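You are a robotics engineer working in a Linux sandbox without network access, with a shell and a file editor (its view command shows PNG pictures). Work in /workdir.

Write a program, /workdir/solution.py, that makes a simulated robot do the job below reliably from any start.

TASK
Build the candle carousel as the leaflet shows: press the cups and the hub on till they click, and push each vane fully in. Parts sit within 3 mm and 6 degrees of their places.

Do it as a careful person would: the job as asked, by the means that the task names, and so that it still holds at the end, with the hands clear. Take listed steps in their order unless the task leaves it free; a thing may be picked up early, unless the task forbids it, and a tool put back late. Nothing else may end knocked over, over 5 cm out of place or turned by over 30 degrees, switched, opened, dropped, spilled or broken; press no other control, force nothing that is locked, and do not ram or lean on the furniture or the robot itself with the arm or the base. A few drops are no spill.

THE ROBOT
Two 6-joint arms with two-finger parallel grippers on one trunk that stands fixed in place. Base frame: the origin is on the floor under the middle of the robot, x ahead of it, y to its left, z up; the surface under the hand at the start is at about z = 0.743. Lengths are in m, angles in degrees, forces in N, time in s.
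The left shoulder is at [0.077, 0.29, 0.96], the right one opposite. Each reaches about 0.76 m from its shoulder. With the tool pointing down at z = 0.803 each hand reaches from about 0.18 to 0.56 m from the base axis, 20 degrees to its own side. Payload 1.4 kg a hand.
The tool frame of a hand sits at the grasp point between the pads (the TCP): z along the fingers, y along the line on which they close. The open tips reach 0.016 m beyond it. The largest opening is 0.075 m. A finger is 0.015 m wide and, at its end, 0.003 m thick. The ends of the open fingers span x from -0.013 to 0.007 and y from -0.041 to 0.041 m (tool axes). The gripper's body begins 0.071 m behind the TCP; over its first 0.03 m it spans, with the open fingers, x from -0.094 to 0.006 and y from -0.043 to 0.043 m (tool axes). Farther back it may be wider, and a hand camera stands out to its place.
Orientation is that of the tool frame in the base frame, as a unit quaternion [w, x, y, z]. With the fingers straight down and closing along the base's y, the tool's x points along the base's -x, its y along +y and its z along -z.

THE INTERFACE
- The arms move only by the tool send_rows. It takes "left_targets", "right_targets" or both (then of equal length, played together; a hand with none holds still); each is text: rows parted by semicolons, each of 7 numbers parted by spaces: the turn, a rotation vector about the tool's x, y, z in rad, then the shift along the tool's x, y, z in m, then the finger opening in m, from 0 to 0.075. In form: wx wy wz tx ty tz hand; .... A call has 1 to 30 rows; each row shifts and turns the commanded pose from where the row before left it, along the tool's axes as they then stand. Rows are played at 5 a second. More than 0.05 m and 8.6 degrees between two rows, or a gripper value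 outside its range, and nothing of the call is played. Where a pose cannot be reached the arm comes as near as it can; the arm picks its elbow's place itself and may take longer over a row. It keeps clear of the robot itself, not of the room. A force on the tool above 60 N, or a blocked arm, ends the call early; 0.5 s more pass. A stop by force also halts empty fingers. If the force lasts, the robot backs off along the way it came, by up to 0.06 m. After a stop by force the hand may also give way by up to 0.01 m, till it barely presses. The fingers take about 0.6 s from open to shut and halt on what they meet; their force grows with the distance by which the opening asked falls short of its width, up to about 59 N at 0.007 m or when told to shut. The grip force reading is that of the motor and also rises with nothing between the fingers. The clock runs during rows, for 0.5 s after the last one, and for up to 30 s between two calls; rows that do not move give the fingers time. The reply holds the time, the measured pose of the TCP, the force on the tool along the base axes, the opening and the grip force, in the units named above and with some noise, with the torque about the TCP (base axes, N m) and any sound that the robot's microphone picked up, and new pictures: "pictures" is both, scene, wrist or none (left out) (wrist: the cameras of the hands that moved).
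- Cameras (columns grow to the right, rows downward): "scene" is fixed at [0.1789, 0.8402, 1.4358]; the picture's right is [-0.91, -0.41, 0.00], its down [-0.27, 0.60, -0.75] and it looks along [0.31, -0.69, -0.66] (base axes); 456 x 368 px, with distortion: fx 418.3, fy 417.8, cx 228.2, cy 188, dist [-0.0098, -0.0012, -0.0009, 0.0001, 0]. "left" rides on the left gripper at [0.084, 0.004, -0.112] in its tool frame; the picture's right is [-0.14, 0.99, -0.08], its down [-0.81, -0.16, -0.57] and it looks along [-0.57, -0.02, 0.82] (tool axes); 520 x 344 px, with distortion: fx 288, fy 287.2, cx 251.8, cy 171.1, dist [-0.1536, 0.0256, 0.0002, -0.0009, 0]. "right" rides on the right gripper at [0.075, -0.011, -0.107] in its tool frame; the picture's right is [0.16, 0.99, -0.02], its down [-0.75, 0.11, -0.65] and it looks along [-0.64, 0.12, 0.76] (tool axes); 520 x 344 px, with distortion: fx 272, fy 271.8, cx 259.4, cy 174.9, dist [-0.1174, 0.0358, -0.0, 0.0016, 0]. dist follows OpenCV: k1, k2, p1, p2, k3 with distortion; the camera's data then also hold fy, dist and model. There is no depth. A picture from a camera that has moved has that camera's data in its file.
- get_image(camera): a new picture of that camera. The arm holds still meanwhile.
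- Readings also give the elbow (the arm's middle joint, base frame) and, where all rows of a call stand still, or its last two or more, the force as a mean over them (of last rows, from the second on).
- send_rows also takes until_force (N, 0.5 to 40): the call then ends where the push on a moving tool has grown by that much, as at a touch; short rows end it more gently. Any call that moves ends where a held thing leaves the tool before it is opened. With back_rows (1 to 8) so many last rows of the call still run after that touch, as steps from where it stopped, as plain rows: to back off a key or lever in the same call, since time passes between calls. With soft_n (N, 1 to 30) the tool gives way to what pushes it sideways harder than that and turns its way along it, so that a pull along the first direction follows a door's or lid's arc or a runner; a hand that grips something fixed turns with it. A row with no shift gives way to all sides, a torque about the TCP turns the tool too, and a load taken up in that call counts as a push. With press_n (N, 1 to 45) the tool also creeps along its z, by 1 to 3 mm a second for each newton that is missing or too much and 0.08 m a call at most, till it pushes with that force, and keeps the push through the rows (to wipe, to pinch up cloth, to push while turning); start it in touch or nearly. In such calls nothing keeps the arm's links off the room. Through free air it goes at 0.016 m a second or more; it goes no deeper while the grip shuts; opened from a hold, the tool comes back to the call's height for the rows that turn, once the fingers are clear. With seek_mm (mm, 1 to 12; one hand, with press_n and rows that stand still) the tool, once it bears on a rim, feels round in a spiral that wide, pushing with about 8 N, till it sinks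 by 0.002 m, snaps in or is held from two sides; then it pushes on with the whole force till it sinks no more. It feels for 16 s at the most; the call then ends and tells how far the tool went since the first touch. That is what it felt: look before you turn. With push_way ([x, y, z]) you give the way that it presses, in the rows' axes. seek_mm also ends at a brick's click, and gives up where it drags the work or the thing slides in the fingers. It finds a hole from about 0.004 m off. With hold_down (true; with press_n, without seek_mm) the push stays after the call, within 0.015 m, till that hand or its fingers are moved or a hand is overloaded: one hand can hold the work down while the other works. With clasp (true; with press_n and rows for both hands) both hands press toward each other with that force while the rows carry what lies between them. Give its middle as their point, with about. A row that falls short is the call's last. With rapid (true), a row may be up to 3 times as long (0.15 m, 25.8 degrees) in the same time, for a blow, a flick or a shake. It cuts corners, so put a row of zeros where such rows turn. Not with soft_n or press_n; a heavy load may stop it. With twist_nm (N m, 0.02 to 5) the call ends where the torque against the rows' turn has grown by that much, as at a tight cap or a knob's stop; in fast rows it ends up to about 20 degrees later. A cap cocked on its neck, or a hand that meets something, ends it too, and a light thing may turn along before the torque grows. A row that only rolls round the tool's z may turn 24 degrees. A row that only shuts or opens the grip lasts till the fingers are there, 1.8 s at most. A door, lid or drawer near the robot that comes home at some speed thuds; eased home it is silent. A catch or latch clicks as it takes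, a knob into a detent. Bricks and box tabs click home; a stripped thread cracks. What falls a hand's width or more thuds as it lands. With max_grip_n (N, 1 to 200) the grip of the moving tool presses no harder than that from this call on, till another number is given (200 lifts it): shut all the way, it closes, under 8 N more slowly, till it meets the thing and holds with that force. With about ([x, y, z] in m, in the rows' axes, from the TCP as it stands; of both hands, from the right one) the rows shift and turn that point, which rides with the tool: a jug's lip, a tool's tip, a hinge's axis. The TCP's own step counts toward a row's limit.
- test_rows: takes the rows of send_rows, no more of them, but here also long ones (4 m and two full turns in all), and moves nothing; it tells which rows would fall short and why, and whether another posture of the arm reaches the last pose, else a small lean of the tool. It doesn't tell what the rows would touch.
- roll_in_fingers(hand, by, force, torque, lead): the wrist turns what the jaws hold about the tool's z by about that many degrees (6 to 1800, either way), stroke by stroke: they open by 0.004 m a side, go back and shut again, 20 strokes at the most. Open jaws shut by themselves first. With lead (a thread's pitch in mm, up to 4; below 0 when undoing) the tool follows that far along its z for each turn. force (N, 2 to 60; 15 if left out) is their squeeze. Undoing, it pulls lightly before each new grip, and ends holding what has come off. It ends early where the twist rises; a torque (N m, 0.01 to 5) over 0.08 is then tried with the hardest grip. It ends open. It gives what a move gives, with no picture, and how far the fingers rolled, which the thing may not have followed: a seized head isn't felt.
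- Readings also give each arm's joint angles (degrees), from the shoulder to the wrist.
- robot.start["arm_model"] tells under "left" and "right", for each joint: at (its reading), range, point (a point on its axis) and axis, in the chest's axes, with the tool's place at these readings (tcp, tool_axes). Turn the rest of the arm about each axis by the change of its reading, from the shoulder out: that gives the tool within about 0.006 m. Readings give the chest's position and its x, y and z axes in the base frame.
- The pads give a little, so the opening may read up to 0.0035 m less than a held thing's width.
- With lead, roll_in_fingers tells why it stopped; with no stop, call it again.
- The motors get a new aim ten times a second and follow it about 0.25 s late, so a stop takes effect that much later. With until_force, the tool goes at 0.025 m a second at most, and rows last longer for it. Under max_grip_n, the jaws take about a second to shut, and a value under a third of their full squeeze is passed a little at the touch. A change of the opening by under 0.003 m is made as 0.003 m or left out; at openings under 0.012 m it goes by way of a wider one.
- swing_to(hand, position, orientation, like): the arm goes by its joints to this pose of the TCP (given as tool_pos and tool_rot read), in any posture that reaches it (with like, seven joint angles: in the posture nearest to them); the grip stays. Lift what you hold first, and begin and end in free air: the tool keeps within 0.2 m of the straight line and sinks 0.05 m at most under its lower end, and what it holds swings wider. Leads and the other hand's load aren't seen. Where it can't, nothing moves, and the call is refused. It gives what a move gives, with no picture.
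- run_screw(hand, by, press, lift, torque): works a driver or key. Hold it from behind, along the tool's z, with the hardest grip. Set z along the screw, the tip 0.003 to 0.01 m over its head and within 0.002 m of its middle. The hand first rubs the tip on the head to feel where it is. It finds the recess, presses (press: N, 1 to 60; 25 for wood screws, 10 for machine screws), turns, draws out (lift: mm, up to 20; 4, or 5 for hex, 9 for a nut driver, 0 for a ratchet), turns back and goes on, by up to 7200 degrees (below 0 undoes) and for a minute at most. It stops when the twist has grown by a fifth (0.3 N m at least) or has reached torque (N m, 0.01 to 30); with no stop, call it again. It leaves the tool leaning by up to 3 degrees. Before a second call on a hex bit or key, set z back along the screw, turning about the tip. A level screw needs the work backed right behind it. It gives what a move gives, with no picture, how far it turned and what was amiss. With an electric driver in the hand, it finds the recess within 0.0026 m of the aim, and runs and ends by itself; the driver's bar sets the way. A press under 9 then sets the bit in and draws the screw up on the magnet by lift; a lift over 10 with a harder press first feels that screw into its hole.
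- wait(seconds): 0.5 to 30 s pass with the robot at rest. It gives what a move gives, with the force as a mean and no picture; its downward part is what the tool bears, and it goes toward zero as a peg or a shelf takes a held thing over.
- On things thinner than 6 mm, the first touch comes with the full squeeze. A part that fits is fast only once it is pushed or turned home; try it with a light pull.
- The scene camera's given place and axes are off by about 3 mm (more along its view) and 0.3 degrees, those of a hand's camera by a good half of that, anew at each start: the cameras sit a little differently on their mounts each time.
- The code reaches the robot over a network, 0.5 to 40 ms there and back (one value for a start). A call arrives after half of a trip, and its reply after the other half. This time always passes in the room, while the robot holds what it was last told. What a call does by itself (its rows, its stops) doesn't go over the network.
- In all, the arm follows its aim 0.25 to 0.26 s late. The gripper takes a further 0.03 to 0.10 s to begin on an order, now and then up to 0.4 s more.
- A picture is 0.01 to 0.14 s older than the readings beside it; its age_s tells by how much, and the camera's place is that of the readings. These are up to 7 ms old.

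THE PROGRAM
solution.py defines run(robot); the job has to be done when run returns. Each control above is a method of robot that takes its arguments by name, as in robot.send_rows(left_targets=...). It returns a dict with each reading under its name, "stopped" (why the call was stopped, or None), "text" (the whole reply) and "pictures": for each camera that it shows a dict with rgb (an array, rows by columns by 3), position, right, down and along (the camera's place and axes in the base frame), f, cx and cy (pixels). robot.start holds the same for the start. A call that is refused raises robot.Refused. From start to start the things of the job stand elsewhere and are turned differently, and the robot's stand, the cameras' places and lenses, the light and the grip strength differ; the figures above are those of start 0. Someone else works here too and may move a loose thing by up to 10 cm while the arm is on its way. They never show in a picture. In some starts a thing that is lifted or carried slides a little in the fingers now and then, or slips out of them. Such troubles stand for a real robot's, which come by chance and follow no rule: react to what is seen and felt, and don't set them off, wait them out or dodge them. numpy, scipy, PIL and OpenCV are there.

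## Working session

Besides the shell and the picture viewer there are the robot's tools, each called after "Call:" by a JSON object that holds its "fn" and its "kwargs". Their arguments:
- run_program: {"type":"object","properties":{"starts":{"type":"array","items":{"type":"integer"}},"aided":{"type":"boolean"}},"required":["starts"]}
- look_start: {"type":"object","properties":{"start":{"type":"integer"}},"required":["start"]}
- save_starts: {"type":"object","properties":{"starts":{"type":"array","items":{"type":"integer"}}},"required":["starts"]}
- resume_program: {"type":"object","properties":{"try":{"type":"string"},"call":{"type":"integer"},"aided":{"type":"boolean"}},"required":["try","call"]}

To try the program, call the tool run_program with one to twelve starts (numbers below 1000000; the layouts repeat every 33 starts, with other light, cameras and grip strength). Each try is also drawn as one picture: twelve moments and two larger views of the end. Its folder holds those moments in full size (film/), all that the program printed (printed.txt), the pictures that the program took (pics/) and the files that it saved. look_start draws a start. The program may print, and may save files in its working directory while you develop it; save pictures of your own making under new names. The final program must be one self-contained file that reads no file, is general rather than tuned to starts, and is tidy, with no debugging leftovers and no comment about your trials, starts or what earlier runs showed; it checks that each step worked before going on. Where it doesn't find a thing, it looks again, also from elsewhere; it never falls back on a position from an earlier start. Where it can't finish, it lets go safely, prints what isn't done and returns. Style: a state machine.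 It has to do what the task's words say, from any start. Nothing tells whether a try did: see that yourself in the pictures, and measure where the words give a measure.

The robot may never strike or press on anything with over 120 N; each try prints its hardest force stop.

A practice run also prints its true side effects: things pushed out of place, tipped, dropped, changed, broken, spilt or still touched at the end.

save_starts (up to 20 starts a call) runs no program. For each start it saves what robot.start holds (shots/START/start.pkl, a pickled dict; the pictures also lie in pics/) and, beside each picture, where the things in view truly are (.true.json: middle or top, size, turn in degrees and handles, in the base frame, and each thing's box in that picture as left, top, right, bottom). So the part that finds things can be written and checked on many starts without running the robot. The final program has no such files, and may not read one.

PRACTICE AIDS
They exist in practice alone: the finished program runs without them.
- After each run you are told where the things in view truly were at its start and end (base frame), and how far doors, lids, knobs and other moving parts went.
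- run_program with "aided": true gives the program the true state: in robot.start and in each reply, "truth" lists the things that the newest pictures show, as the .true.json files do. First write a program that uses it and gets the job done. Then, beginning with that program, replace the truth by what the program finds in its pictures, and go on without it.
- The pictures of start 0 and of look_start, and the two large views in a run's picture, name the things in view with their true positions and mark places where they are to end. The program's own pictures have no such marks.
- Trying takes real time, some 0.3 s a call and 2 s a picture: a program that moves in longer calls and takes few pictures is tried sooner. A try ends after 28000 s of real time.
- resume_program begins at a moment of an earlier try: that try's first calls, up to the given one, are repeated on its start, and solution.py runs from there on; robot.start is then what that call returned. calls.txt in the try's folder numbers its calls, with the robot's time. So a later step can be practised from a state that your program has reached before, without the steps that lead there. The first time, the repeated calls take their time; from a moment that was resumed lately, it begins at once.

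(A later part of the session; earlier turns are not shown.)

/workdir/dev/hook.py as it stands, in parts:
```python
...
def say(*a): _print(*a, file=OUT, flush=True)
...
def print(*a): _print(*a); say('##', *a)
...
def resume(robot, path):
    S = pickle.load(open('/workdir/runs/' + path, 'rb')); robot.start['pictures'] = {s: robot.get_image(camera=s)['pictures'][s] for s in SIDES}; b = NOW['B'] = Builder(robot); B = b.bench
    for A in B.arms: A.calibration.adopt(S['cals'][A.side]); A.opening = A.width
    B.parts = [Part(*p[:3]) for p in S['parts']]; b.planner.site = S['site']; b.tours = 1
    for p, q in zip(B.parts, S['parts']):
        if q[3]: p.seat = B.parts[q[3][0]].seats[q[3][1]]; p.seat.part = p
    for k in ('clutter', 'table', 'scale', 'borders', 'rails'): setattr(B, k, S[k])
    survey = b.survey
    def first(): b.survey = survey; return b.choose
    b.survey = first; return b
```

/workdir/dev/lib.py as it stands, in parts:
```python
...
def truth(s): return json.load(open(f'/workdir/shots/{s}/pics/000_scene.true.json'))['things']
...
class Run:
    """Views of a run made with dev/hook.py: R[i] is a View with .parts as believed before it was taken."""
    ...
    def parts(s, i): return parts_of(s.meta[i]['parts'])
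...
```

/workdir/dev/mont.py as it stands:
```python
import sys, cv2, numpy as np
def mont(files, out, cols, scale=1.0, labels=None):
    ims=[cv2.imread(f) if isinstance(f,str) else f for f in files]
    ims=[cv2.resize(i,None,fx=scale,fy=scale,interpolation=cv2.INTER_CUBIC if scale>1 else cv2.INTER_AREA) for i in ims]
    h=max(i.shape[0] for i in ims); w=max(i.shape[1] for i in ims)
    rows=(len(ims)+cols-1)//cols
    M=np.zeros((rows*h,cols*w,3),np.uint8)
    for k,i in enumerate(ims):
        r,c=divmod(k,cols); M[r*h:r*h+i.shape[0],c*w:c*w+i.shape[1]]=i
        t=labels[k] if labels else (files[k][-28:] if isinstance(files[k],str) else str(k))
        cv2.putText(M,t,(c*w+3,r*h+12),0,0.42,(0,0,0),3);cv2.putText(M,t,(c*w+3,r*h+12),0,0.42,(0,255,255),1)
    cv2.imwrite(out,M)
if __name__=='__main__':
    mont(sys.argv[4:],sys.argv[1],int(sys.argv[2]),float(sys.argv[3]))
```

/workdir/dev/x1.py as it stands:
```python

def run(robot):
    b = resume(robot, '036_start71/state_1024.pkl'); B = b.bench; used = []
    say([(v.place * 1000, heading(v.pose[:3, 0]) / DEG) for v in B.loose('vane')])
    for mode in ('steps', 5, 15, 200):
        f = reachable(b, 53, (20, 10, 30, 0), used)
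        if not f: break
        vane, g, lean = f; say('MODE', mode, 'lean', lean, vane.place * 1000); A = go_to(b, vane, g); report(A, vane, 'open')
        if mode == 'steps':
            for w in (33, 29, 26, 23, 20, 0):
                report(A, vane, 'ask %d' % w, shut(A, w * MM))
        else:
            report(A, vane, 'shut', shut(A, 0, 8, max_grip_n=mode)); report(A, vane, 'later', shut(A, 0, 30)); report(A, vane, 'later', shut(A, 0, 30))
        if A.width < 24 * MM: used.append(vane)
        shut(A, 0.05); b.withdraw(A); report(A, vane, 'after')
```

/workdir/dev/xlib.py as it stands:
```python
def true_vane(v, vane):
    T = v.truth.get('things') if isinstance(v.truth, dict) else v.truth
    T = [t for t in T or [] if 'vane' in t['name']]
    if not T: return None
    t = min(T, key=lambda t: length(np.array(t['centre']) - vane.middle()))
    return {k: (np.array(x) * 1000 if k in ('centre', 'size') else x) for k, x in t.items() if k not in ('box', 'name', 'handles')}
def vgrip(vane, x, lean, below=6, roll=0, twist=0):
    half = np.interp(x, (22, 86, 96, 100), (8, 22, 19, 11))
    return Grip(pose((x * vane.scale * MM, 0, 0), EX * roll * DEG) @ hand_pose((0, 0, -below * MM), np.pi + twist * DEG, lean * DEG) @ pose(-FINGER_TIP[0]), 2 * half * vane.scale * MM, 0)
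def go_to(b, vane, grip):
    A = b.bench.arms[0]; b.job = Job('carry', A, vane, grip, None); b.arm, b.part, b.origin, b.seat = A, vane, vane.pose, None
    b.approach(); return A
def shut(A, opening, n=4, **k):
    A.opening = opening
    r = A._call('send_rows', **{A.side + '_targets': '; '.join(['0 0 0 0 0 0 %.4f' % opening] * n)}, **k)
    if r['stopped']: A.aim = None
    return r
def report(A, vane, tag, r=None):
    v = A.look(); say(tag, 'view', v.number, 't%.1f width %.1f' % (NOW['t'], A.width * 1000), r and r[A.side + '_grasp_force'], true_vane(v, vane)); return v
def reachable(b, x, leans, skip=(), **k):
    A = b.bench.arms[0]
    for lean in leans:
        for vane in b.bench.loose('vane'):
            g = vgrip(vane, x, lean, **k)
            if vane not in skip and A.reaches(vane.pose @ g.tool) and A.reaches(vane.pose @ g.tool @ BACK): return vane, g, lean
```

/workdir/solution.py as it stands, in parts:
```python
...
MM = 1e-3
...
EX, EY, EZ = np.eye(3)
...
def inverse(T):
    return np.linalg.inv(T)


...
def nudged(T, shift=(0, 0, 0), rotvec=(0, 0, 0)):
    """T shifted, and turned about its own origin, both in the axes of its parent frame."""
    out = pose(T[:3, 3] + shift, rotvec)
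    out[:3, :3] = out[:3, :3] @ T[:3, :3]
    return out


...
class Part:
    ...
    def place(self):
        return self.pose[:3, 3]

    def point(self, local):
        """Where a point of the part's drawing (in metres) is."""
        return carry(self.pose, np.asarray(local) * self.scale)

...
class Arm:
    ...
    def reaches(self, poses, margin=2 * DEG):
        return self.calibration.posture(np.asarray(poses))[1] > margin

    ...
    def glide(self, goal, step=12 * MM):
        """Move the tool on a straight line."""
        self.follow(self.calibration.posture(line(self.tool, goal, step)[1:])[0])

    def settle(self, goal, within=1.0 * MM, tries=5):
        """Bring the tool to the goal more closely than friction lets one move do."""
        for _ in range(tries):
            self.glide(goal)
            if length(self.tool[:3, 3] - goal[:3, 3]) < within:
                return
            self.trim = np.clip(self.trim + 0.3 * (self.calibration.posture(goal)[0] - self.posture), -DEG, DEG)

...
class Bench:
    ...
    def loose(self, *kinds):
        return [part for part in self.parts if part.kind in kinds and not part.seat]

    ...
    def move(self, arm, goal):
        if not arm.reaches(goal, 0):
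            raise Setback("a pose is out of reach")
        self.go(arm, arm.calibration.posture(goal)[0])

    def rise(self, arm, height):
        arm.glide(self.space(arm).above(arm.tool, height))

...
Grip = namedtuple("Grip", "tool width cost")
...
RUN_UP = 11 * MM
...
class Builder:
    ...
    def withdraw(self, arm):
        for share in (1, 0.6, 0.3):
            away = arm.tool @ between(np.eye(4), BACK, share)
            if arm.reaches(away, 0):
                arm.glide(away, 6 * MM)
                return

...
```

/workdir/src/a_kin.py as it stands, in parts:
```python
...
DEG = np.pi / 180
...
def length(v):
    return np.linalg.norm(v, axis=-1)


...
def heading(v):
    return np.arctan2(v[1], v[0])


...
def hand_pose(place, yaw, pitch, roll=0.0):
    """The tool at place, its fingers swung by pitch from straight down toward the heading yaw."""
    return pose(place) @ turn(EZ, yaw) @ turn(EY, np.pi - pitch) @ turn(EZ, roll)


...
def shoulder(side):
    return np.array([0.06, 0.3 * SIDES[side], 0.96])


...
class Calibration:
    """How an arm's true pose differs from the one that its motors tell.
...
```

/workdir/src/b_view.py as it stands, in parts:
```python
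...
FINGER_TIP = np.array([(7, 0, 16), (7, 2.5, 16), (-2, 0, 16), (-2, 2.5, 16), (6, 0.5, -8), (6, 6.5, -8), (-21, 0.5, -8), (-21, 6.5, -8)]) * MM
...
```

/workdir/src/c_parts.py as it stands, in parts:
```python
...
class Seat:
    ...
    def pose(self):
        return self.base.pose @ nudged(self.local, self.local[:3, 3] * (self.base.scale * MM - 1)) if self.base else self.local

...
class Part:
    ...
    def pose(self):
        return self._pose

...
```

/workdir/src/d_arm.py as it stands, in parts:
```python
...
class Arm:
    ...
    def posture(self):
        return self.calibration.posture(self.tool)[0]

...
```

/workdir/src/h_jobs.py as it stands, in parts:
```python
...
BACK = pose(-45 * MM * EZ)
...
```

Call:
{"fn": "resume_program", "kwargs": {"try": "036_start71", "call": 1024, "aided": true}}

```text
start 71: the program crashed; ended at 1309 s after 4 calls; force stops 0; side effects: none; picture: runs/037_start71/film.png
truly, at the start (base frame, m): carousel foot middle [0.666, 0.022, 0.774], turned 25.0 degrees; carousel spindle middle [0.661, -0.25, 0.835], turned -92.0 degrees; little fir middle [0.421, -0.122, 0.768], turned 179.0 degrees; little fir middle [0.596, 0.214, 0.768], turned -48.0 degrees; little fir middle [0.458, -0.05, 0.768], turned -172.0 degrees; red candle middle [0.36, 0.4, 0.771], turned 131.0 degrees; red candle middle [0.465, 0.594, 0.771], turned -155.0 degrees; red candle middle [0.364, 0.486, 0.771], turned 127.0 degrees; red candle middle [0.5, -0.296, 0.771], turned 120.0 degrees; fan vane middle [0.588, 0.471, 0.756], turned -103.0 degrees; fan vane middle [0.648, 0.457, 0.756], turned -103.0 degrees; fan vane middle [0.707, 0.443, 0.756], turned -103.0 degrees; fan vane middle [0.558, 0.343, 0.756],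 turned -103.0 degrees; fan vane middle [0.617, 0.329, 0.756], turned -103.0 degrees; fan vane middle [0.677, 0.315, 0.756], turned -103.0 degrees; candle cup middle [0.39, 0.145, 0.753], turned -165.0 degrees
truly, at the end (base frame, m): carousel foot middle [0.457, 0.029, 0.774], turned 64.0 degrees; carousel spindle middle [0.457, 0.029, 0.858], turned 53.0 degrees; little fir middle [0.489, 0.005, 0.799], turned -85.0 degrees; little fir middle [0.42, 0.013, 0.799], turned 4.0 degrees; little fir middle [0.461, 0.069, 0.799], turned 167.0 degrees; red candle middle [0.536, 0.057, 0.801], turned 90.0 degrees; red candle middle [0.484, -0.05, 0.802], turned 132.0 degrees; red candle middle [0.378, 0.001, 0.801], turned 54.0 degrees; red candle middle [0.429, 0.11, 0.801], turned 168.0 degrees; fan vane middle [0.588, 0.471, 0.756], turned -103.0 degrees; fan vane middle [0.648, 0.457, 0.756], turned -103.0 degrees; fan vane middle [0.707, 0.443, 0.756], turned -103.0 degrees; fan vane middle [0.558, 0.343, 0.756], turned -103.0 degrees; fan vane middle [0.617, 0.329, 0.756], turned -103.0 degrees; fan vane middle [0.677, 0.315, 0.756], turned -103.0 degrees; candle cup middle [0.536, 0.057, 0.769], turned 165.0 degrees
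Traceback (most recent call last):
  File "solution.py", line 785, in _call
    reply = getattr(self.robot, name)(**arguments)
Refused: 0.0752 is not a number from 0 to 0.075

The above exception was the direct cause of the following exception:

Traceback (most recent call last):
  File "solution.py", line 2123, in run
    vane, g, lean = f; say('MODE', mode, 'lean', lean, vane.place * 1000); A = go_to(b, vane, g); report(A, vane, 'open')
                                                                               ~~~~~^^^^^^^^^^^^
  File "solution.py", line 2102, in go_to
    b.approach(); return A
    ~~~~~~~~~~^^
  File "solution.py", line 2060, in g
    n = f(self); x = ''
  File "solution.py", line 1734, in approach
    bench.rest(arm.other)
    ~~~~~~~~~~^^^^^^^^^^^
  File "solution.py", line 1236, in rest
    self.go(arm, mirrored(arm, REST))
    ~~~~~~~^^^^^^^^^^^^^^^^^^^^^^^^^^
  File "solution.py", line 1224, in go
    arm.follow(self.space(arm).route(arm.posture, posture))
    ~~~~~~~~~~^^^^^^^^^^^^^^^^^^^^^^^^^^^^^^^^^^^^^^^^^^^^^
  File "solution.py", line 832, in follow
    self.drive(motors + FRICTION_LAG * ways + self.trim)
    ~~~~~~~~~~^^^^^^^^^^^^^^^^^^^^^^^^^^^^^^^^^^^^^^^^^^
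  File "solution.py", line 817, in drive
    reply = self._call("send_rows", **{self.side + "_targets": "; ".join(rows[first:first + 30])})
  File "solution.py", line 2035, in call
    r = _call(self, name, **a); NOW['t'] = r['time_s']; NOW['calls'] += 1
  File "solution.py", line 788, in _call
    raise Setback(f"{name} was refused: {refusal}") from refusal
<run_path>.Setback: send_rows was refused: 0.0752 is not a number from 0 to 0.075
```

```bash
cd /workdir && sed -i 's/A.opening = A.width/A.opening = min(A.width, WIDE_OPEN)/' dev/hook.py && cat src/*.py dev/hook.py dev/xlib.py dev/x1.py > solution.py
```

```text
(no output)
```

Call:
{"fn": "resume_program", "kwargs": {"try": "036_start71", "call": 1024, "aided": true}}

```text
start 71: the program crashed; ended at 1350 s after 47 calls; force stops 0; side effects: none; picture: runs/038_start71/film.png
truly, at the start (base frame, m): carousel foot middle [0.666, 0.022, 0.774], turned 25.0 degrees; carousel spindle middle [0.661, -0.25, 0.835], turned -92.0 degrees; little fir middle [0.421, -0.122, 0.768], turned 179.0 degrees; little fir middle [0.596, 0.214, 0.768], turned -48.0 degrees; little fir middle [0.458, -0.05, 0.768], turned -172.0 degrees; red candle middle [0.36, 0.4, 0.771], turned 131.0 degrees; red candle middle [0.465, 0.594, 0.771], turned -155.0 degrees; red candle middle [0.364, 0.486, 0.771], turned 127.0 degrees; red candle middle [0.5, -0.296, 0.771], turned 120.0 degrees; fan vane middle [0.588, 0.471, 0.756], turned -103.0 degrees; fan vane middle [0.648, 0.457, 0.756], turned -103.0 degrees; fan vane middle [0.707, 0.443, 0.756], turned -103.0 degrees; fan vane middle [0.558, 0.343, 0.756], turned -103.0 degrees; fan vane middle [0.617, 0.329, 0.756], turned -103.0 degrees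; fan vane middle [0.677, 0.315, 0.756], turned -103.0 degrees; candle cup middle [0.39, 0.145, 0.753], turned -165.0 degrees
truly, at the end (base frame, m): carousel foot middle [0.457, 0.029, 0.774], turned 64.0 degrees; carousel spindle middle [0.457, 0.029, 0.858], turned 53.0 degrees; little fir middle [0.489, 0.005, 0.799], turned -85.0 degrees; little fir middle [0.42, 0.013, 0.799], turned 4.0 degrees; little fir middle [0.461, 0.069, 0.799], turned 167.0 degrees; red candle middle [0.536, 0.057, 0.801], turned 90.0 degrees; red candle middle [0.484, -0.05, 0.802], turned 132.0 degrees; red candle middle [0.378, 0.001, 0.801], turned 54.0 degrees; red candle middle [0.429, 0.11, 0.801], turned 168.0 degrees; fan vane middle [0.588, 0.471, 0.756], turned -103.0 degrees; fan vane middle [0.648, 0.457, 0.756], turned -103.0 degrees; fan vane middle [0.707, 0.443, 0.756], turned -103.0 degrees; fan vane middle [0.528, 0.207, 0.741], turned -100.0 degrees; fan vane middle [0.617, 0.329, 0.756], turned -103.0 degrees; fan vane middle [0.677, 0.315, 0.756], turned -103.0 degrees; candle cup middle [0.536, 0.057, 0.769], turned 165.0 degrees
Traceback (most recent call last):
  File "solution.py", line 2123, in run
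    vane, g, lean = f; say('MODE', mode, 'lean', lean, vane.place * 1000); A = go_to(b, vane, g); report(A, vane, 'open')
                                                                               ~~~~~^^^^^^^^^^^^
  File "solution.py", line 2102, in go_to
    b.approach(); return A
    ~~~~~~~~~~^^
  File "solution.py", line 2060, in g
    n = f(self); x = ''
  File "solution.py", line 1741, in approach
    bench.confirm(part, views, 3)
    ~~~~~~~~~~~~~^^^^^^^^^^^^^^^^
  File "solution.py", line 1336, in confirm
    self.check()
    ~~~~~~~~~~^^
  File "solution.py", line 1343, in check
    raise Setback(f"a {part.kind} is not where it was")
<run_path>.Setback: a vane is not where it was
```

```bash
cd /workdir; grep -v "fit " runs/038_start71/dev.txt | cut -c1-250
```

```text
[(array([569.1, 389. , 757. ]), np.float64(-103.25432425991379)), (array([688. , 361. , 757.4]), np.float64(-103.28891331646732)), (array([717.5, 488.4, 757.9]), np.float64(-103.5054424963657)), (array([658.5, 502.5, 757.7]), np.float64(-103.45912411
MODE steps lean 20 [569.1 389.  757. ]
  approach t1326 c14 miss [ 0.4 -0.6 -0.3]
open view 3 t1326.3 width 45.6 None {'centre': array([558., 343., 756.]), 'size': array([94., 41.,  4.]), 'yaw': -103.0, 'tilt': 0, 'foot_top_z': [0.754, 0.758]}
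ask 33 view 4 t1328.6 width 32.8 0.1 {'centre': array([558., 343., 756.]), 'size': array([94., 41.,  4.]), 'yaw': -103.0, 'tilt': 0, 'foot_top_z': [0.754, 0.758]}
ask 29 view 5 t1330.7 width 28.8 0.1 {'centre': array([558., 343., 756.]), 'size': array([94., 41.,  4.]), 'yaw': -103.0, 'tilt': 0, 'foot_top_z': [0.754, 0.758]}
ask 26 view 6 t1332.7 width 26.8 7.3 {'centre': array([557., 343., 756.]), 'size': array([94., 41.,  4.]), 'yaw': -103.0, 'tilt': 0, 'foot_top_z': [0.754, 0.758]}
ask 23 view 7 t1334.8 width 26.4 24.3 {'centre': array([557., 343., 756.]), 'size': array([94., 41.,  4.]), 'yaw': -103.0, 'tilt': 0, 'foot_top_z': [0.754, 0.758]}
   !! 1335.5 {'stopped in row 1 (left hand)': 'the held thing left the tool; the commanded pose is now the measured one'}
ask 20 view 8 t1336.9 width 18.4 0.0 {'centre': array([617., 329., 756.]), 'size': array([94., 41.,  4.]), 'yaw': -103.0, 'tilt': 0, 'foot_top_z': [0.754, 0.758]}
ask 0 view 9 t1339.2 width 0.0 38.4 {'centre': array([617., 329., 756.]), 'size': array([94., 41.,  4.]), 'yaw': -103.0, 'tilt': 0, 'foot_top_z': [0.754, 0.758]}
after view 10 t1343.6 width 49.6 None {'centre': array([617., 329., 756.]), 'size': array([94., 41.,  4.]), 'yaw': -103.0, 'tilt': 0, 'foot_top_z': [0.754, 0.758]}
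MODE 5 lean 20 [598.9 516.5 758. ]
```

```bash
cd /workdir && cat > dev/x1.py <<'E'

def run(robot):
    b = resume(robot, '036_start71/state_1024.pkl'); B = b.bench; used = []; B.check = lambda: None
    for mode in (6, 10, 15, 22, 30, 36):
        f = reachable(b, 53, (20, 10, 30, 0), used)
        if not f: break
        vane, g, lean = f; say('MODE', mode, 'lean', lean, vane.place * 1000); A = go_to(b, vane, g); report(A, vane, 'open'); T = A.tool
        try:
            report(A, vane, 'shut', shut(A, 0, 8, max_grip_n=mode))
            A.glide(nudged(T, 0.03 * EZ)); report(A, vane, 'up', shut(A, 0, 1))
            robot.wait(seconds=30); report(A, vane, 'later', shut(A, 0, 1))
            A.settle(nudged(T, 3 * MM * EZ)); A.glide(T); report(A, vane, 'down', shut(A, 0, 1))
        except Setback as e: say(e)
        if A.width < 22 * MM: used.append(vane); B.parts.remove(vane)
        shut(A, 0.045); b.withdraw(A); report(A, vane, 'after')
E
cat src/*.py dev/hook.py dev/xlib.py dev/x1.py > solution.py
```

```text
(no output)
```

Call:
{"fn": "resume_program", "kwargs": {"try": "036_start71", "call": 1024, "aided": true}}

```text
start 71: the program ran to its end; ended at 1672 s after 213 calls; force stops 0; side effects: none; picture: runs/039_start71/film.png
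truly, at the start (base frame, m): carousel foot middle [0.666, 0.022, 0.774], turned 25.0 degrees; carousel spindle middle [0.661, -0.25, 0.835], turned -92.0 degrees; little fir middle [0.421, -0.122, 0.768], turned 179.0 degrees; little fir middle [0.596, 0.214, 0.768], turned -48.0 degrees; little fir middle [0.458, -0.05, 0.768], turned -172.0 degrees; red candle middle [0.36, 0.4, 0.771], turned 131.0 degrees; red candle middle [0.465, 0.594, 0.771], turned -155.0 degrees; red candle middle [0.364, 0.486, 0.771], turned 127.0 degrees; red candle middle [0.5, -0.296, 0.771], turned 120.0 degrees; fan vane middle [0.588, 0.471, 0.756], turned -103.0 degrees; fan vane middle [0.648, 0.457, 0.756], turned -103.0 degrees; fan vane middle [0.707, 0.443, 0.756], turned -103.0 degrees; fan vane middle [0.558, 0.343, 0.756], turned -103.0 degrees; fan vane middle [0.617, 0.329, 0.756], turned -103.0 degrees; fan vane middle [0.677, 0.315, 0.756], turned -103.0 degrees; candle cup middle [0.39, 0.145, 0.753], turned -165.0 degrees
truly, at the end (base frame, m): carousel foot middle [0.457, 0.029, 0.774], turned 64.0 degrees; carousel spindle middle [0.457, 0.029, 0.858], turned 53.0 degrees; little fir middle [0.489, 0.005, 0.799], turned -85.0 degrees; little fir middle [0.42, 0.013, 0.799], turned 4.0 degrees; little fir middle [0.461, 0.069, 0.799], turned 167.0 degrees; red candle middle [0.536, 0.057, 0.801], turned 90.0 degrees; red candle middle [0.484, -0.05, 0.802], turned 132.0 degrees; red candle middle [0.378, 0.001, 0.801], turned 54.0 degrees; red candle middle [0.429, 0.11, 0.801], turned 168.0 degrees; fan vane middle [0.588, 0.471, 0.756], turned -103.0 degrees; fan vane middle [0.648, 0.457, 0.756], turned -103.0 degrees; fan vane middle [0.707, 0.443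, 0.756], turned -103.0 degrees; fan vane middle [0.535, 0.248, 0.744], turned -97.0 degrees; fan vane middle [0.617, 0.329, 0.756], turned -103.0 degrees; fan vane middle [0.677, 0.315, 0.756], turned -103.0 degrees; candle cup middle [0.536, 0.057, 0.769], turned 165.0 degrees
```

```bash
cd /workdir; grep -v "fit " runs/039_start71/dev.txt | sed -E "s/'size'[^)]*\)//; s/'foot_top_z'.*//; s/array//" | cut -c1-250
```

```text
MODE 6 lean 20 [569.1 389.  757. ]
  approach t1326 c14 miss [-0.6  0.4  0.5]
open view 3 t1326.5 width 45.6 None {'centre': ([558., 343., 756.]), , 'yaw': -103.0, 'tilt': 0, 
shut view 4 t1330.8 width 26.4 7.1 {'centre': ([557., 343., 756.]), , 'yaw': -103.0, 'tilt': 0, 
up view 5 t1333.4 width 26.4 6.2 {'centre': ([556., 343., 784.]), , 'yaw': -103.0, 'tilt': 0, 
later view 6 t1365.4 width 26.4 6.7 {'centre': ([556., 343., 784.]), , 'yaw': -103.0, 'tilt': 0, 
down view 7 t1368.7 width 26.4 6.9 {'centre': ([557., 343., 757.]), , 'yaw': -103.0, 'tilt': 0, 
after view 8 t1373.2 width 45.2 None {'centre': ([557., 343., 756.]), , 'yaw': -103.0, 'tilt': 0, 
MODE 10 lean 20 [567.2 388.  756.5]
  approach t1384 c46 miss [-0.4  0.4  0.2]
open view 12 t1385.0 width 44.8 None {'centre': ([557., 343., 756.]), , 'yaw': -103.0, 'tilt': 0, 
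shut view 13 t1389.3 width 26.4 12.7 {'centre': ([555., 343., 756.]), , 'yaw': -102.0, 'tilt': 0, 
up view 14 t1391.9 width 26.4 12.5 {'centre': ([556., 344., 785.]), , 'yaw': -102.0, 'tilt': 0, 
later view 15 t1423.9 width 26.4 12.5 {'centre': ([556., 344., 785.]), , 'yaw': -102.0, 'tilt': 0, 
down view 16 t1427.2 width 26.4 13.1 {'centre': ([555., 343., 758.]), , 'yaw': -102.0, 'tilt': 0, 
after view 17 t1431.7 width 45.2 None {'centre': ([555., 344., 756.]), , 'yaw': -102.0, 'tilt': 0, 
MODE 15 lean 20 [565.3 388.3 756.8]
  approach t1442 c77 miss [ 0.2  0.5 -0.4]
open view 21 t1442.8 width 44.8 None {'centre': ([555., 344., 756.]), , 'yaw': -102.0, 'tilt': 0, 
shut view 22 t1446.9 width 26.8 12.1 {'centre': ([552., 344., 756.]), , 'yaw': -102.0, 'tilt': 0, 
up view 23 t1449.5 width 26.8 13.0 {'centre': ([552., 344., 786.]), , 'yaw': -102.0, 'tilt': 0, 
later view 24 t1481.6 width 26.8 12.2 {'centre': ([552., 344., 786.]), , 'yaw': -102.0, 'tilt': 0, 
down view 25 t1487.9 width 26.8 11.9 {'centre': ([555., 343., 760.]), , 'yaw': -102.0, 'tilt': 1, 
after view 26 t1492.3 width 44.8 None {'centre': ([555., 343., 756.]), , 'yaw': -102.0, 'tilt': 0, 
MODE 22 lean 20 [563.6 388.4 756.5]
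  approach t1504 c113 miss [-0.4  0.6 -0.4]
open view 30 t1504.5 width 44.8 None {'centre': ([555., 343., 756.]), , 'yaw': -102.0, 'tilt': 0, 
shut view 31 t1508.4 width 26.4 19.4 {'centre': ([553., 343., 756.]), , 'yaw': -102.0, 'tilt': 0, 
up view 32 t1511.0 width 26.4 20.0 {'centre': ([552., 343., 787.]), , 'yaw': -102.0, 'tilt': 0, 
later view 33 t1543.0 width 26.4 20.0 {'centre': ([552., 343., 787.]), , 'yaw': -102.0, 'tilt': 0, 
down view 34 t1547.1 width 26.4 19.7 {'centre': ([554., 343., 759.]), , 'yaw': -102.0, 'tilt': 0, 
after view 35 t1551.6 width 44.4 None {'centre': ([554., 343., 756.]), , 'yaw': -102.0, 'tilt': 0, 
MODE 30 lean 20 [562.6 388.  756.7]
  approach t1563 c147 miss [0.7 0.4 0.2]
open view 39 t1564.1 width 46.4 None {'centre': ([554., 343., 756.]), , 'yaw': -102.0, 'tilt': 0, 
shut view 40 t1568.2 width 26.4 26.0 {'centre': ([552., 343., 756.]), , 'yaw': -101.0, 'tilt': 0, 
up view 41 t1570.8 width 26.4 25.8 {'centre': ([550., 343., 784.]), , 'yaw': -101.0, 'tilt': 0, 
later view 42 t1602.8 width 26.4 25.5 {'centre': ([550., 343., 784.]), , 'yaw': -101.0, 'tilt': 0, 
down view 43 t1606.2 width 26.4 26.2 {'centre': ([552., 343., 756.]), , 'yaw': -101.0, 'tilt': 0, 
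after view 44 t1610.6 width 45.2 None {'centre': ([552., 343., 756.]), , 'yaw': -101.0, 'tilt': 0, 
MODE 36 lean 20 [561.4 388.1 756.4]
  approach t1622 c179 miss [-0.3 -0.3 -0.7]
open view 48 t1622.3 width 44.8 None {'centre': ([552., 343., 756.]), , 'yaw': -101.0, 'tilt': 0, 
   !! 1624.9 {'stopped in row 1 (left hand)': 'the held thing left the tool; the commanded pose is now the measured one'}
shut view 49 t1626.3 width 0.0 41.3 {'centre': ([617., 329., 756.]), , 'yaw': -103.0, 'tilt': 0, 
up view 50 t1629.0 width 0.0 41.1 {'centre': ([617., 329., 756.]), , 'yaw': -103.0, 'tilt': 0, 
later view 51 t1661.0 width 0.0 41.3 {'centre': ([617., 329., 756.]), , 'yaw': -103.0, 'tilt': 0, 
down view 52 t1667.3 width 0.0 42.0 {'centre': ([617., 329., 756.]), , 'yaw': -103.0, 'tilt': 0, 
after view 53 t1672.0 width 45.2 None {'centre': ([617., 329., 756.]), , 'yaw': -103.0, 'tilt': 0, 
```

```bash
cd /workdir/dev && cat > r1.py <<'E'
from lib import *
import re
for s in (80,86,91,98):
    R=Run(f'036_start{s}'); L=open(R.dir+'/dev.txt').read().split('\n'); frame=R.S['rails'][0]
    def tv(i,p):
        T=R.meta[i]['truth']; T=T.get('things') if isinstance(T,dict) else T
        t=min((t for t in T if 'vane' in t['name']),key=lambda t:length(np.array(t['centre'])-p)); return np.array(t['centre']),t['yaw'],t['tilt']
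    for n,l in enumerate(L):
        if 'JOB rake' in l:
            a,b=[np.array(x.split(),float)*MM for x in re.findall(r'\[([^\]]*)\]',l)]
            m=n+1
            while not L[m].startswith('choose') and m<len(L)-1: m+=1
            ids=[int(x) for k in range(n,m) if 'fit confirm' in L[k] for x in re.findall(r'\d+',L[k].split(']')[0])]
            off=frame[:3,0]*0.05
            p0,y0,t0=tv(ids[0],a+off); p1,y1,t1=tv(ids[-1],b+off)
            print(s,ids[0],ids[-1],l.split('pitch')[1],'dist %.0f'%(length((a+off-shoulder('left'))[:2])*1000),'plan',(b-a)@frame[:3,:3]*1000,'got',(p1-p0)@frame[:3,:3]*1000,'yaw',y0,y1,'tilt',t1, 'rake' if any(x.startswith('  rake') for x in L[n:m]) else '-')
D=[]
for s in range(33):
    V=[t for t in truth(s) if 'vane' in t['name']]; o=[]
    for t in V:
        c=np.array(t['centre'])-shoulder('left'); o.append((length(c[:2])*1000,t['yaw']-heading(c)/DEG))
    o.sort(); print(s,' '.join('%.0f/%.0f'%x for x in o))
cal=Calibration('left')
for p in range(0,50,5):
    d=np.arange(0.3,0.8,0.005); T=hand_pose(np.c_[0.06+d,0.3+0*d,0.745+0*d],0,p*DEG,-90*DEG)@pose(-FINGER_TIP[0]); m=cal.posture(T)[1]; m2=cal.posture(T@BACK)[1]; print(p,d[m>2*DEG].max(), d[(m>2*DEG)&(m2>2*DEG)].max())
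E
OMP_NUM_THREADS=1 python r1.py
```

```text
80 260 264  25 cost 0.4 dist 536 plan [ -0.08 -70.01   0.  ] got [  8.6 -58.6   0. ] yaw -87.0 -86.0 tilt 0 rake
80 303 307  40 cost 0.7 dist 603 plan [  -0.07 -140.03    0.  ] got [  26.59 -127.77    0.  ] yaw -87.0 -76.0 tilt 0 rake
80 337 341  20 cost 0.3 dist 522 plan [  0.02 -70.02   0.  ] got [  6.54 -59.48   0.  ] yaw -87.0 -87.0 tilt 0 rake
80 362 366  35 cost 0.6 dist 590 plan [  -0.06 -139.93    0.  ] got [  22.6  -127.54    0.  ] yaw -87.0 -74.0 tilt 0 rake
86 222 226  40 cost 0.7 dist 583 plan [  0.03 -69.97   0.  ] got [  9.42 -62.49   0.  ] yaw -94.0 -94.0 tilt 0 rake
86 227 231  40 cost 2.3 dist 649 plan [  0.02 -50.02   0.  ] got [  4.67 -37.76   0.  ] yaw -94.0 -91.0 tilt 0 rake
86 232 236  45 cost 0.8 dist 608 plan [  0.02 -40.     0.  ] got [  5.53 -35.7    0.  ] yaw -91.0 -91.0 tilt 0 rake
86 293 297  40 cost 0.7 dist 575 plan [ -0.08 -59.95   0.  ] got [  8.79 -53.51   0.  ] yaw -91.0 -90.0 tilt 0 rake
86 298 302  30 cost 0.5 dist 567 plan [  0.03 -69.97   0.  ] got [  6.5 -63.7   0. ] yaw -94.0 -94.0 tilt 0 rake
86 353 357  45 cost 0.8 dist 636 plan [  -0.04 -139.95    0.  ] got [  24.98 -126.56    0.  ] yaw -94.0 -79.0 tilt 1 rake
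91 228 232  35 cost 0.6 dist 584 plan [ -0.01 -60.04   0.  ] got [  8.62 -52.38   0.  ] yaw -96.0 -96.0 tilt 0 rake
91 233 237  40 cost 2.3 dist 645 plan [  0.02 -49.98   0.  ] got [  3.19 -29.83   0.  ] yaw -96.0 -94.0 tilt 0 rake
91 238 242  45 cost 0.8 dist 610 plan [ -0.01 -29.97   0.  ] got [  3.12 -19.78   0.  ] yaw -94.0 -90.0 tilt 0 rake
91 259 263  35 cost 0.6 dist 581 plan [ -0.01 -60.04   0.  ] got [  7.84 -54.47   0.  ] yaw -96.0 -96.0 tilt 0 rake
91 264 268  45 cost 0.8 dist 643 plan [ -0.01 -60.04   0.  ] got [  8.73 -53.37   0.  ] yaw -96.0 -96.0 tilt 0 rake
98 216 220  40 cost 0.7 dist 586 plan [ -0.03 -59.99   0.  ] got [  7.08 -54.46   0.  ] yaw -87.0 -87.0 tilt 0 rake
98 221 225  55 cost 2.5 dist 644 plan [  0.01 -49.97   0.  ] got [  0.7  -24.07   0.  ] yaw -87.0 -86.0 tilt 0 rake
98 226 226  45 cost 0.8 dist 607 plan [ -0.07 -19.92   0.  ] got [0. 0. 0.] yaw -86.0 -86.0 tilt 0 -
98 230 234  45 cost 0.8 dist 620 plan [ -0.08 -20.02   0.  ] got [  0.24 -14.03   0.  ] yaw -86.0 -86.0 tilt 0 rake
98 235 239  45 cost 1.1 dist 607 plan [  0.02 -20.03   0.  ] got [  1.24 -14.09   0.  ] yaw -86.0 -85.0 tilt 0 rake
98 256 260  30 cost 0.5 dist 556 plan [ -0.03 -59.99   0.  ] got [  5.24 -51.36   0.  ] yaw -87.0 -87.0 tilt 0 rake
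98 303 307  45 cost 0.8 dist 617 plan [   0.04 -119.98    0.  ] got [  17.15 -109.08    0.  ] yaw -87.0 -82.0 tilt 0 rake
98 328 332  40 cost 0.7 dist 594 plan [  0.03 -70.     0.  ] got [  9.75 -60.61   0.  ] yaw -85.0 -84.0 tilt 0 rake
0 371/-96 408/-115 438/-95 469/-112 504/-94 531/-109
1 437/-83 439/-99 504/-83 506/-98 572/-84 573/-97
2 398/-79 437/-63 461/-81 495/-67 525/-82 555/-69
3 415/-91 433/-73 480/-91 496/-75 546/-91 560/-77
4 431/-90 451/-107 499/-90 516/-105 566/-90 582/-103
5 500/-108 555/-121 558/-106 609/-118 617/-104 663/-115
6 505/-86 512/-100 570/-86 576/-99 634/-87 640/-98
7 394/-87 424/-68 452/-87 479/-71 511/-87 535/-73
8 368/-101 368/-79 431/-81 432/-100 495/-82 495/-98
9 386/-89 405/-72 449/-89 465/-74 512/-89 527/-76
10 440/-83 443/-100 506/-84 509/-99 574/-84 578/-97
11 464/-97 467/-81 523/-96 526/-82 583/-95 585/-83
12 477/-92 493/-77 549/-92 559/-79 617/-92 626/-80
13 500/-89 519/-74 564/-89 580/-76 626/-89 641/-77
14 453/-91 469/-75 520/-91 534/-77 588/-91 599/-79
15 404/-89 427/-70 467/-89 488/-73 530/-89 549/-75
16 388/-88 404/-106 452/-88 466/-104 516/-88 528/-102
17 459/-96 463/-80 520/-95 523/-81 581/-94 583/-82
18 406/-85 416/-103 473/-86 483/-101 540/-86 548/-100
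19 378/-88 403/-70 440/-88 460/-73 501/-88 520/-75
20 498/-90 516/-75 565/-90 581/-76 633/-90 647/-78
21 370/-94 384/-74 434/-94 446/-76 499/-93 509/-78
22 406/-111 467/-108 472/-127 527/-122 529/-106 582/-119
23 490/-90 505/-76 549/-90 562/-77 607/-90 619/-78
24 415/-92 431/-75 477/-92 491/-76 539/-92 551/-78
25 519/-96 521/-82 580/-95 583/-83 641/-95 644/-83
26 514/-111 570/-109 572/-123 623/-120 626/-107 674/-118
27 454/-91 472/-106 513/-91 528/-104 571/-91 585/-103
28 403/-95 411/-78 465/-94 473/-80 528/-94 534/-81
29 491/-86 516/-71 553/-86 576/-73 616/-87 637/-75
30 479/-85 505/-71 539/-86 563/-73 598/-86 620/-74
31 406/-84 414/-103 465/-85 473/-101 525/-86 533/-100
32 496/-84 530/-68 556/-84 586/-71 616/-85 644/-72
0 0.5250000000000001 0.5200000000000002
5 0.5500000000000003 0.5450000000000002
10 0.5700000000000003 0.5700000000000003
15 0.5950000000000002 0.5950000000000002
20 0.6150000000000002 0.6150000000000002
25 0.6350000000000002 0.6350000000000002
30 0.6550000000000002 0.6550000000000002
35 0.6750000000000003 0.6750000000000003
40 0.6900000000000004 0.6900000000000004
45 0.7100000000000004 0.7100000000000004
```

```bash
cd /workdir && cat > dev/x1.py <<'E'

def run(robot):
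    b = resume(robot, '036_start71/state_1024.pkl'); B = b.bench; used = []; B.check = lambda: None
    for mode, roll, twist, leans in ((12, 8, 0, (10, 20)), (12, 12, 0, (10, 20)), (12, 16, 0, (10, 20)), (12, 0, 8, (20, 30)), (12, 8, -8, (20, 30)), (12, 8, 180, (0, -10, -20)), (12, 20, 0, (10, 20)), (22, 15, 0, (10, 20))):
        f = reachable(b, 53, leans, used, roll=roll, twist=twist)
        if not f: say('none', roll, twist); continue
        vane, g, lean = f; say('MODE', mode, roll, twist, 'lean', lean, vane.place * 1000)
        try:
            A = go_to(b, vane, g); report(A, vane, 'open'); T = A.tool
            shut(A, 0, 8, max_grip_n=mode)
            A.glide(nudged(T, 0.03 * EZ)); report(A, vane, 'up', shut(A, 0, 1))
            robot.wait(seconds=20); report(A, vane, 'later', shut(A, 0, 1))
            A.settle(nudged(T, 3 * MM * EZ), tries=2); A.glide(T)
        except Setback as e: say(e)
        if A.width < 22 * MM: used.append(vane); B.parts.remove(vane)
        shut(A, 0.04); b.withdraw(A); report(A, vane, 'after')
E
cat src/*.py dev/hook.py dev/xlib.py dev/x1.py > solution.py
```

```text
(no output)
```

Call:
{"fn": "resume_program", "kwargs": {"try": "036_start71", "call": 1024, "aided": true}}

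```text
start 71: the program ran to its end; ended at 1655 s after 230 calls; force stops 0; side effects: none; picture: runs/040_start71/film.png
truly, at the start (base frame, m): carousel foot middle [0.666, 0.022, 0.774], turned 25.0 degrees; carousel spindle middle [0.661, -0.25, 0.835], turned -92.0 degrees; little fir middle [0.421, -0.122, 0.768], turned 179.0 degrees; little fir middle [0.596, 0.214, 0.768], turned -48.0 degrees; little fir middle [0.458, -0.05, 0.768], turned -172.0 degrees; red candle middle [0.36, 0.4, 0.771], turned 131.0 degrees; red candle middle [0.465, 0.594, 0.771], turned -155.0 degrees; red candle middle [0.364, 0.486, 0.771], turned 127.0 degrees; red candle middle [0.5, -0.296, 0.771], turned 120.0 degrees; fan vane middle [0.588, 0.471, 0.756], turned -103.0 degrees; fan vane middle [0.648, 0.457, 0.756], turned -103.0 degrees; fan vane middle [0.707, 0.443, 0.756], turned -103.0 degrees; fan vane middle [0.558, 0.343, 0.756], turned -103.0 degrees; fan vane middle [0.617, 0.329, 0.756], turned -103.0 degrees; fan vane middle [0.677, 0.315, 0.756], turned -103.0 degrees; candle cup middle [0.39, 0.145, 0.753], turned -165.0 degrees
truly, at the end (base frame, m): carousel foot middle [0.457, 0.029, 0.774], turned 64.0 degrees; carousel spindle middle [0.457, 0.029, 0.858], turned 53.0 degrees; little fir middle [0.489, 0.005, 0.799], turned -85.0 degrees; little fir middle [0.42, 0.013, 0.799], turned 4.0 degrees; little fir middle [0.461, 0.069, 0.799], turned 167.0 degrees; red candle middle [0.536, 0.057, 0.801], turned 90.0 degrees; red candle middle [0.484, -0.05, 0.802], turned 132.0 degrees; red candle middle [0.378, 0.001, 0.801], turned 54.0 degrees; red candle middle [0.429, 0.11, 0.801], turned 168.0 degrees; fan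 vane middle [0.546, 0.488, 0.746], turned 151.0 degrees; fan vane middle [0.632, 0.456, 0.756], turned -111.0 degrees; fan vane middle [0.707, 0.443, 0.756], turned -103.0 degrees; fan vane middle [0.555, 0.339, 0.756], turned -105.0 degrees; fan vane middle [0.619, 0.305, 0.754], turned -122.0 degrees; fan vane middle [0.66, 0.317, 0.756], turned -111.0 degrees; candle cup middle [0.536, 0.057, 0.769], turned 165.0 degrees
```

```bash
cd /workdir; grep -v "fit " runs/040_start71/dev.txt | sed -E "s/'size'[^)]*\)//; s/'foot_top_z'.*//; s/array//" | cut -c1-250
```

```text
MODE 12 8 0 lean 10 [569.1 389.  757. ]
  approach t1326 c13 miss [-0.3  0.9  0. ]
open view 3 t1326.3 width 45.6 None {'centre': ([558., 343., 756.]), , 'yaw': -103.0, 'tilt': 0, 
up view 4 t1332.2 width 25.6 14.1 {'centre': ([555., 343., 786.]), , 'yaw': -103.0, 'tilt': 1, 
later view 5 t1354.3 width 25.6 14.0 {'centre': ([555., 343., 786.]), , 'yaw': -103.0, 'tilt': 1, 
after view 6 t1361.3 width 39.6 None {'centre': ([556., 343., 756.]), , 'yaw': -103.0, 'tilt': 0, 
MODE 12 12 0 lean 10 [567.4 387.9 756.2]
  approach t1374 c41 miss [-0.1  0.3 -0.2]
open view 10 t1374.6 width 44.8 None {'centre': ([556., 343., 756.]), , 'yaw': -103.0, 'tilt': 0, 
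up view 11 t1380.7 width 25.2 9.1 {'centre': ([554., 342., 784.]), , 'yaw': -104.0, 'tilt': 1, 
later view 12 t1402.7 width 25.2 9.2 {'centre': ([554., 342., 784.]), , 'yaw': -104.0, 'tilt': 1, 
after view 13 t1409.0 width 40.4 None {'centre': ([554., 342., 756.]), , 'yaw': -104.0, 'tilt': 0, 
MODE 12 16 0 lean 10 [564.9 387.8 756.1]
  approach t1423 c71 miss [ 0.1 -1.8 -1.2]
open view 17 t1424.0 width 45.2 None {'centre': ([554., 342., 756.]), , 'yaw': -104.0, 'tilt': 0, 
   !! 1429.2 {'stopped in row 3 (left hand)': 'the held thing left the tool; the commanded pose is now the measured one'}
stopped in row 3 (left hand): the held thing left the tool; the commanded pose is now the measured one
after view 18 t1434.3 width 40.4 None {'centre': ([555., 338., 756.]), , 'yaw': -104.0, 'tilt': 0, 
MODE 12 0 8 lean 30 [598.9 516.5 758. ]
  approach t1448 c94 miss [ 0.1  0.8 -0.8]
open view 22 t1448.3 width 44.8 None {'centre': ([588., 471., 756.]), , 'yaw': -103.0, 'tilt': 0, 
up view 23 t1454.5 width 26.8 10.7 {'centre': ([586., 469., 787.]), , 'yaw': -97.0, 'tilt': 3, 
later view 24 t1476.5 width 26.8 10.8 {'centre': ([586., 469., 787.]), , 'yaw': -97.0, 'tilt': 3, 
after view 25 t1483.5 width 40.0 None {'centre': ([587., 470., 756.]), , 'yaw': -97.0, 'tilt': 0, 
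MODE 12 8 -8 lean 20 [598.2 516.1 756.8]
  approach t1498 c125 miss [ 1.  -0.2  1.1]
open view 29 t1498.2 width 44.8 None {'centre': ([587., 470., 756.]), , 'yaw': -97.0, 'tilt': 0, 
   !! 1503.2 {'stopped in row 3 (left hand)': 'the held thing left the tool; the commanded pose is now the measured one'}
stopped in row 3 (left hand): the held thing left the tool; the commanded pose is now the measured one
after view 30 t1508.4 width 39.6 None {'centre': ([547., 488., 746.]), , 'yaw': 151.0, 'tilt': 5, 
MODE 12 8 180 lean 0 [627.8 375.1 757.8]
  approach t1522 c145 miss [ 0.   0.4 -0. ]
open view 34 t1522.2 width 44.4 None {'centre': ([617., 329., 756.]), , 'yaw': -103.0, 'tilt': 0, 
up view 35 t1527.6 width 32.4 7.4 {'centre': ([616., 327., 781.]), , 'yaw': -100.0, 'tilt': 3, 
   !! 1548.5 {'stopped in row 1 (left hand)': 'the held thing left the tool; the commanded pose is now the measured one'}
later view 36 t1550.0 width 0.0 2.0 {'centre': ([620., 304., 754.]), , 'yaw': -121.0, 'tilt': 10, 
after view 37 t1557.2 width 40.0 None {'centre': ([619., 305., 754.]), , 'yaw': -122.0, 'tilt': 10, 
MODE 12 20 0 lean 10 [688.  361.  757.4]
  approach t1574 c177 miss [ 0.1 -1.5 -2.7]
open view 41 t1574.6 width 44.8 None {'centre': ([677., 315., 756.]), , 'yaw': -103.0, 'tilt': 0, 
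up view 42 t1580.6 width 3.2 13.9 {'centre': ([665., 315., 788.]), , 'yaw': -107.0, 'tilt': 71, 
later view 43 t1602.6 width 3.2 13.6 {'centre': ([665., 315., 788.]), , 'yaw': -107.0, 'tilt': 71, 
after view 44 t1609.4 width 40.4 None {'centre': ([660., 317., 756.]), , 'yaw': -111.0, 'tilt': 0, 
MODE 22 15 0 lean 20 [658.5 502.5 757.7]
  approach t1619 c204 miss [ 0.1  0.5 -0.7]
open view 48 t1619.8 width 45.2 None {'centre': ([648., 457., 756.]), , 'yaw': -103.0, 'tilt': 0, 
   !! 1622.7 {'stopped in row 1 (left hand)': 'the held thing left the tool; the commanded pose is now the measured one'}
up view 49 t1626.0 width 3.2 23.2 {'centre': ([640., 456., 795.]), , 'yaw': -106.0, 'tilt': 75, 
later view 50 t1648.0 width 3.2 23.5 {'centre': ([640., 456., 795.]), , 'yaw': -106.0, 'tilt': 75, 
after view 51 t1655.3 width 40.0 None {'centre': ([632., 456., 756.]), , 'yaw': -111.0, 'tilt': 0, 
```

```bash
cd /workdir && cat >> dev/xlib.py <<'E'
def square_rake(b, vane, stroke):
    A = b.bench.arms[0]; frame = b.bench.rails[0]; k = vane.scale
    for pitch in np.arange(20, 61, 5) * DEG:
        F = frame.copy(); F[:3, 3] = vane.point(np.array((74, 19.4, 0)) * MM)
        T = F @ pose((-14 * MM, 0, 0), EZ * 90 * DEG) @ hand_pose(np.array((7 * np.tan(pitch) + 5, 0, -6)) * MM, 0, pitch) @ pose(-FINGER_TIP[0])
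        if A.reaches(T, 3 * DEG) and A.reaches(T @ BACK): break
    say('RAKE', pitch / DEG, stroke); go_to(b, vane, Grip(inverse(vane.pose) @ T, 6 * MM, 0)); report(A, vane, 'before')
    A.glide(nudged(A.tool, -(stroke + RUN_UP) * frame[:3, 1]), 5 * MM); b.withdraw(A)
    vane.pose = nudged(vane.pose, -(stroke - 14 * MM) * frame[:3, 1], -12 * DEG * EZ); v = report(A, vane, 'raked'); t = true_vane(v, vane)
    vane.pose = pose(t['centre'] * MM, EZ * t['yaw'] * DEG) @ pose(-0.05 * k * EX)
def ramp(b, vane, **k):
    B = b.bench; g = vgrip(vane, **k); A = B.arms[0]; say('TEST', k, A.calibration.posture(vane.pose @ g.tool)[1] / DEG)
    try:
        go_to(b, vane, g); T = A.tool; shut(A, 0, 6, max_grip_n=12); A.glide(nudged(T, 0.015 * EZ))
        for f in (12, 18, 24, 30, 36, 44, 200):
            r = shut(A, 0, 4, max_grip_n=f); say('   ', f, A.width * 1000, r['left_grasp_force'])
            if A.width < 12 * MM: break
        else: B.rise(A, 0.05); B.move(A, hand_pose((0.3, 0.3, 0.8), 0, 0, -90 * DEG))
    except Setback as e: say(e)
    shut(A, 0.05); B.parts.remove(vane); b.withdraw(A)
E
cat > dev/x1.py <<'E'

def run(robot):
    b = resume(robot, '036_start71/state_1024.pkl'); B = b.bench; B.check = lambda: None
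    V = sorted(B.loose('vane'), key=lambda v: v.place[0])
    ramp(b, V[0], x=53, lean=20, below=9)
    square_rake(b, V[2], 0.075); ramp(b, V[2], x=53, lean=0, below=6)
    square_rake(b, V[4], 0.135); ramp(b, V[4], x=53, lean=0, below=9)
    ramp(b, V[1], x=70, lean=30, below=8)
    square_rake(b, V[3], 0.085); ramp(b, V[3], x=40, lean=15, below=8)
E
cat src/*.py dev/hook.py dev/xlib.py dev/x1.py > solution.py
```

```text
(no output)
```

Call:
{"fn": "resume_program", "kwargs": {"try": "036_start71", "call": 1024, "aided": true}}

```text
start 71: the program ran to its end; ended at 1563 s after 186 calls; force stops 0; side effects: fan vane on the floor; fan vane on the floor; fan vane on the floor; fan vane on the floor; picture: runs/041_start71/film.png
truly, at the start (base frame, m): carousel foot middle [0.666, 0.022, 0.774], turned 25.0 degrees; carousel spindle middle [0.661, -0.25, 0.835], turned -92.0 degrees; little fir middle [0.421, -0.122, 0.768], turned 179.0 degrees; little fir middle [0.596, 0.214, 0.768], turned -48.0 degrees; little fir middle [0.458, -0.05, 0.768], turned -172.0 degrees; red candle middle [0.36, 0.4, 0.771], turned 131.0 degrees; red candle middle [0.465, 0.594, 0.771], turned -155.0 degrees; red candle middle [0.364, 0.486, 0.771], turned 127.0 degrees; red candle middle [0.5, -0.296, 0.771], turned 120.0 degrees; fan vane middle [0.588, 0.471, 0.756], turned -103.0 degrees; fan vane middle [0.648, 0.457, 0.756], turned -103.0 degrees; fan vane middle [0.707, 0.443, 0.756], turned -103.0 degrees; fan vane middle [0.558, 0.343, 0.756], turned -103.0 degrees; fan vane middle [0.617, 0.329, 0.756], turned -103.0 degrees; fan vane middle [0.677, 0.315, 0.756], turned -103.0 degrees; candle cup middle [0.39, 0.145, 0.753], turned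 -165.0 degrees
truly, at the end (base frame, m): carousel foot middle [0.457, 0.029, 0.774], turned 64.0 degrees; carousel spindle middle [0.457, 0.029, 0.858], turned 53.0 degrees; little fir middle [0.489, 0.005, 0.799], turned -85.0 degrees; little fir middle [0.42, 0.013, 0.799], turned 4.0 degrees; little fir middle [0.461, 0.069, 0.799], turned 167.0 degrees; red candle middle [0.536, 0.057, 0.801], turned 90.0 degrees; red candle middle [0.484, -0.05, 0.802], turned 132.0 degrees; red candle middle [0.378, 0.001, 0.801], turned 54.0 degrees; red candle middle [0.429, 0.11, 0.801], turned 168.0 degrees; fan vane middle [0.546, 0.462, 0.746], turned -135.0 degrees; fan vane middle [0.299, 0.275, 0.012], turned 101.0 degrees; fan vane middle [0.709, 0.441, 0.756], turned -104.0 degrees; candle cup middle [0.536, 0.057, 0.769], turned 165.0 degrees; candle cup middle [0.429, 0.109, 0.77], turned -7.0 degrees; candle cup middle [0.484, -0.05, 0.77], turned 6.0 degrees; candle cup middle [0.377, 0.001, 0.77], turned -17.0 degrees
```

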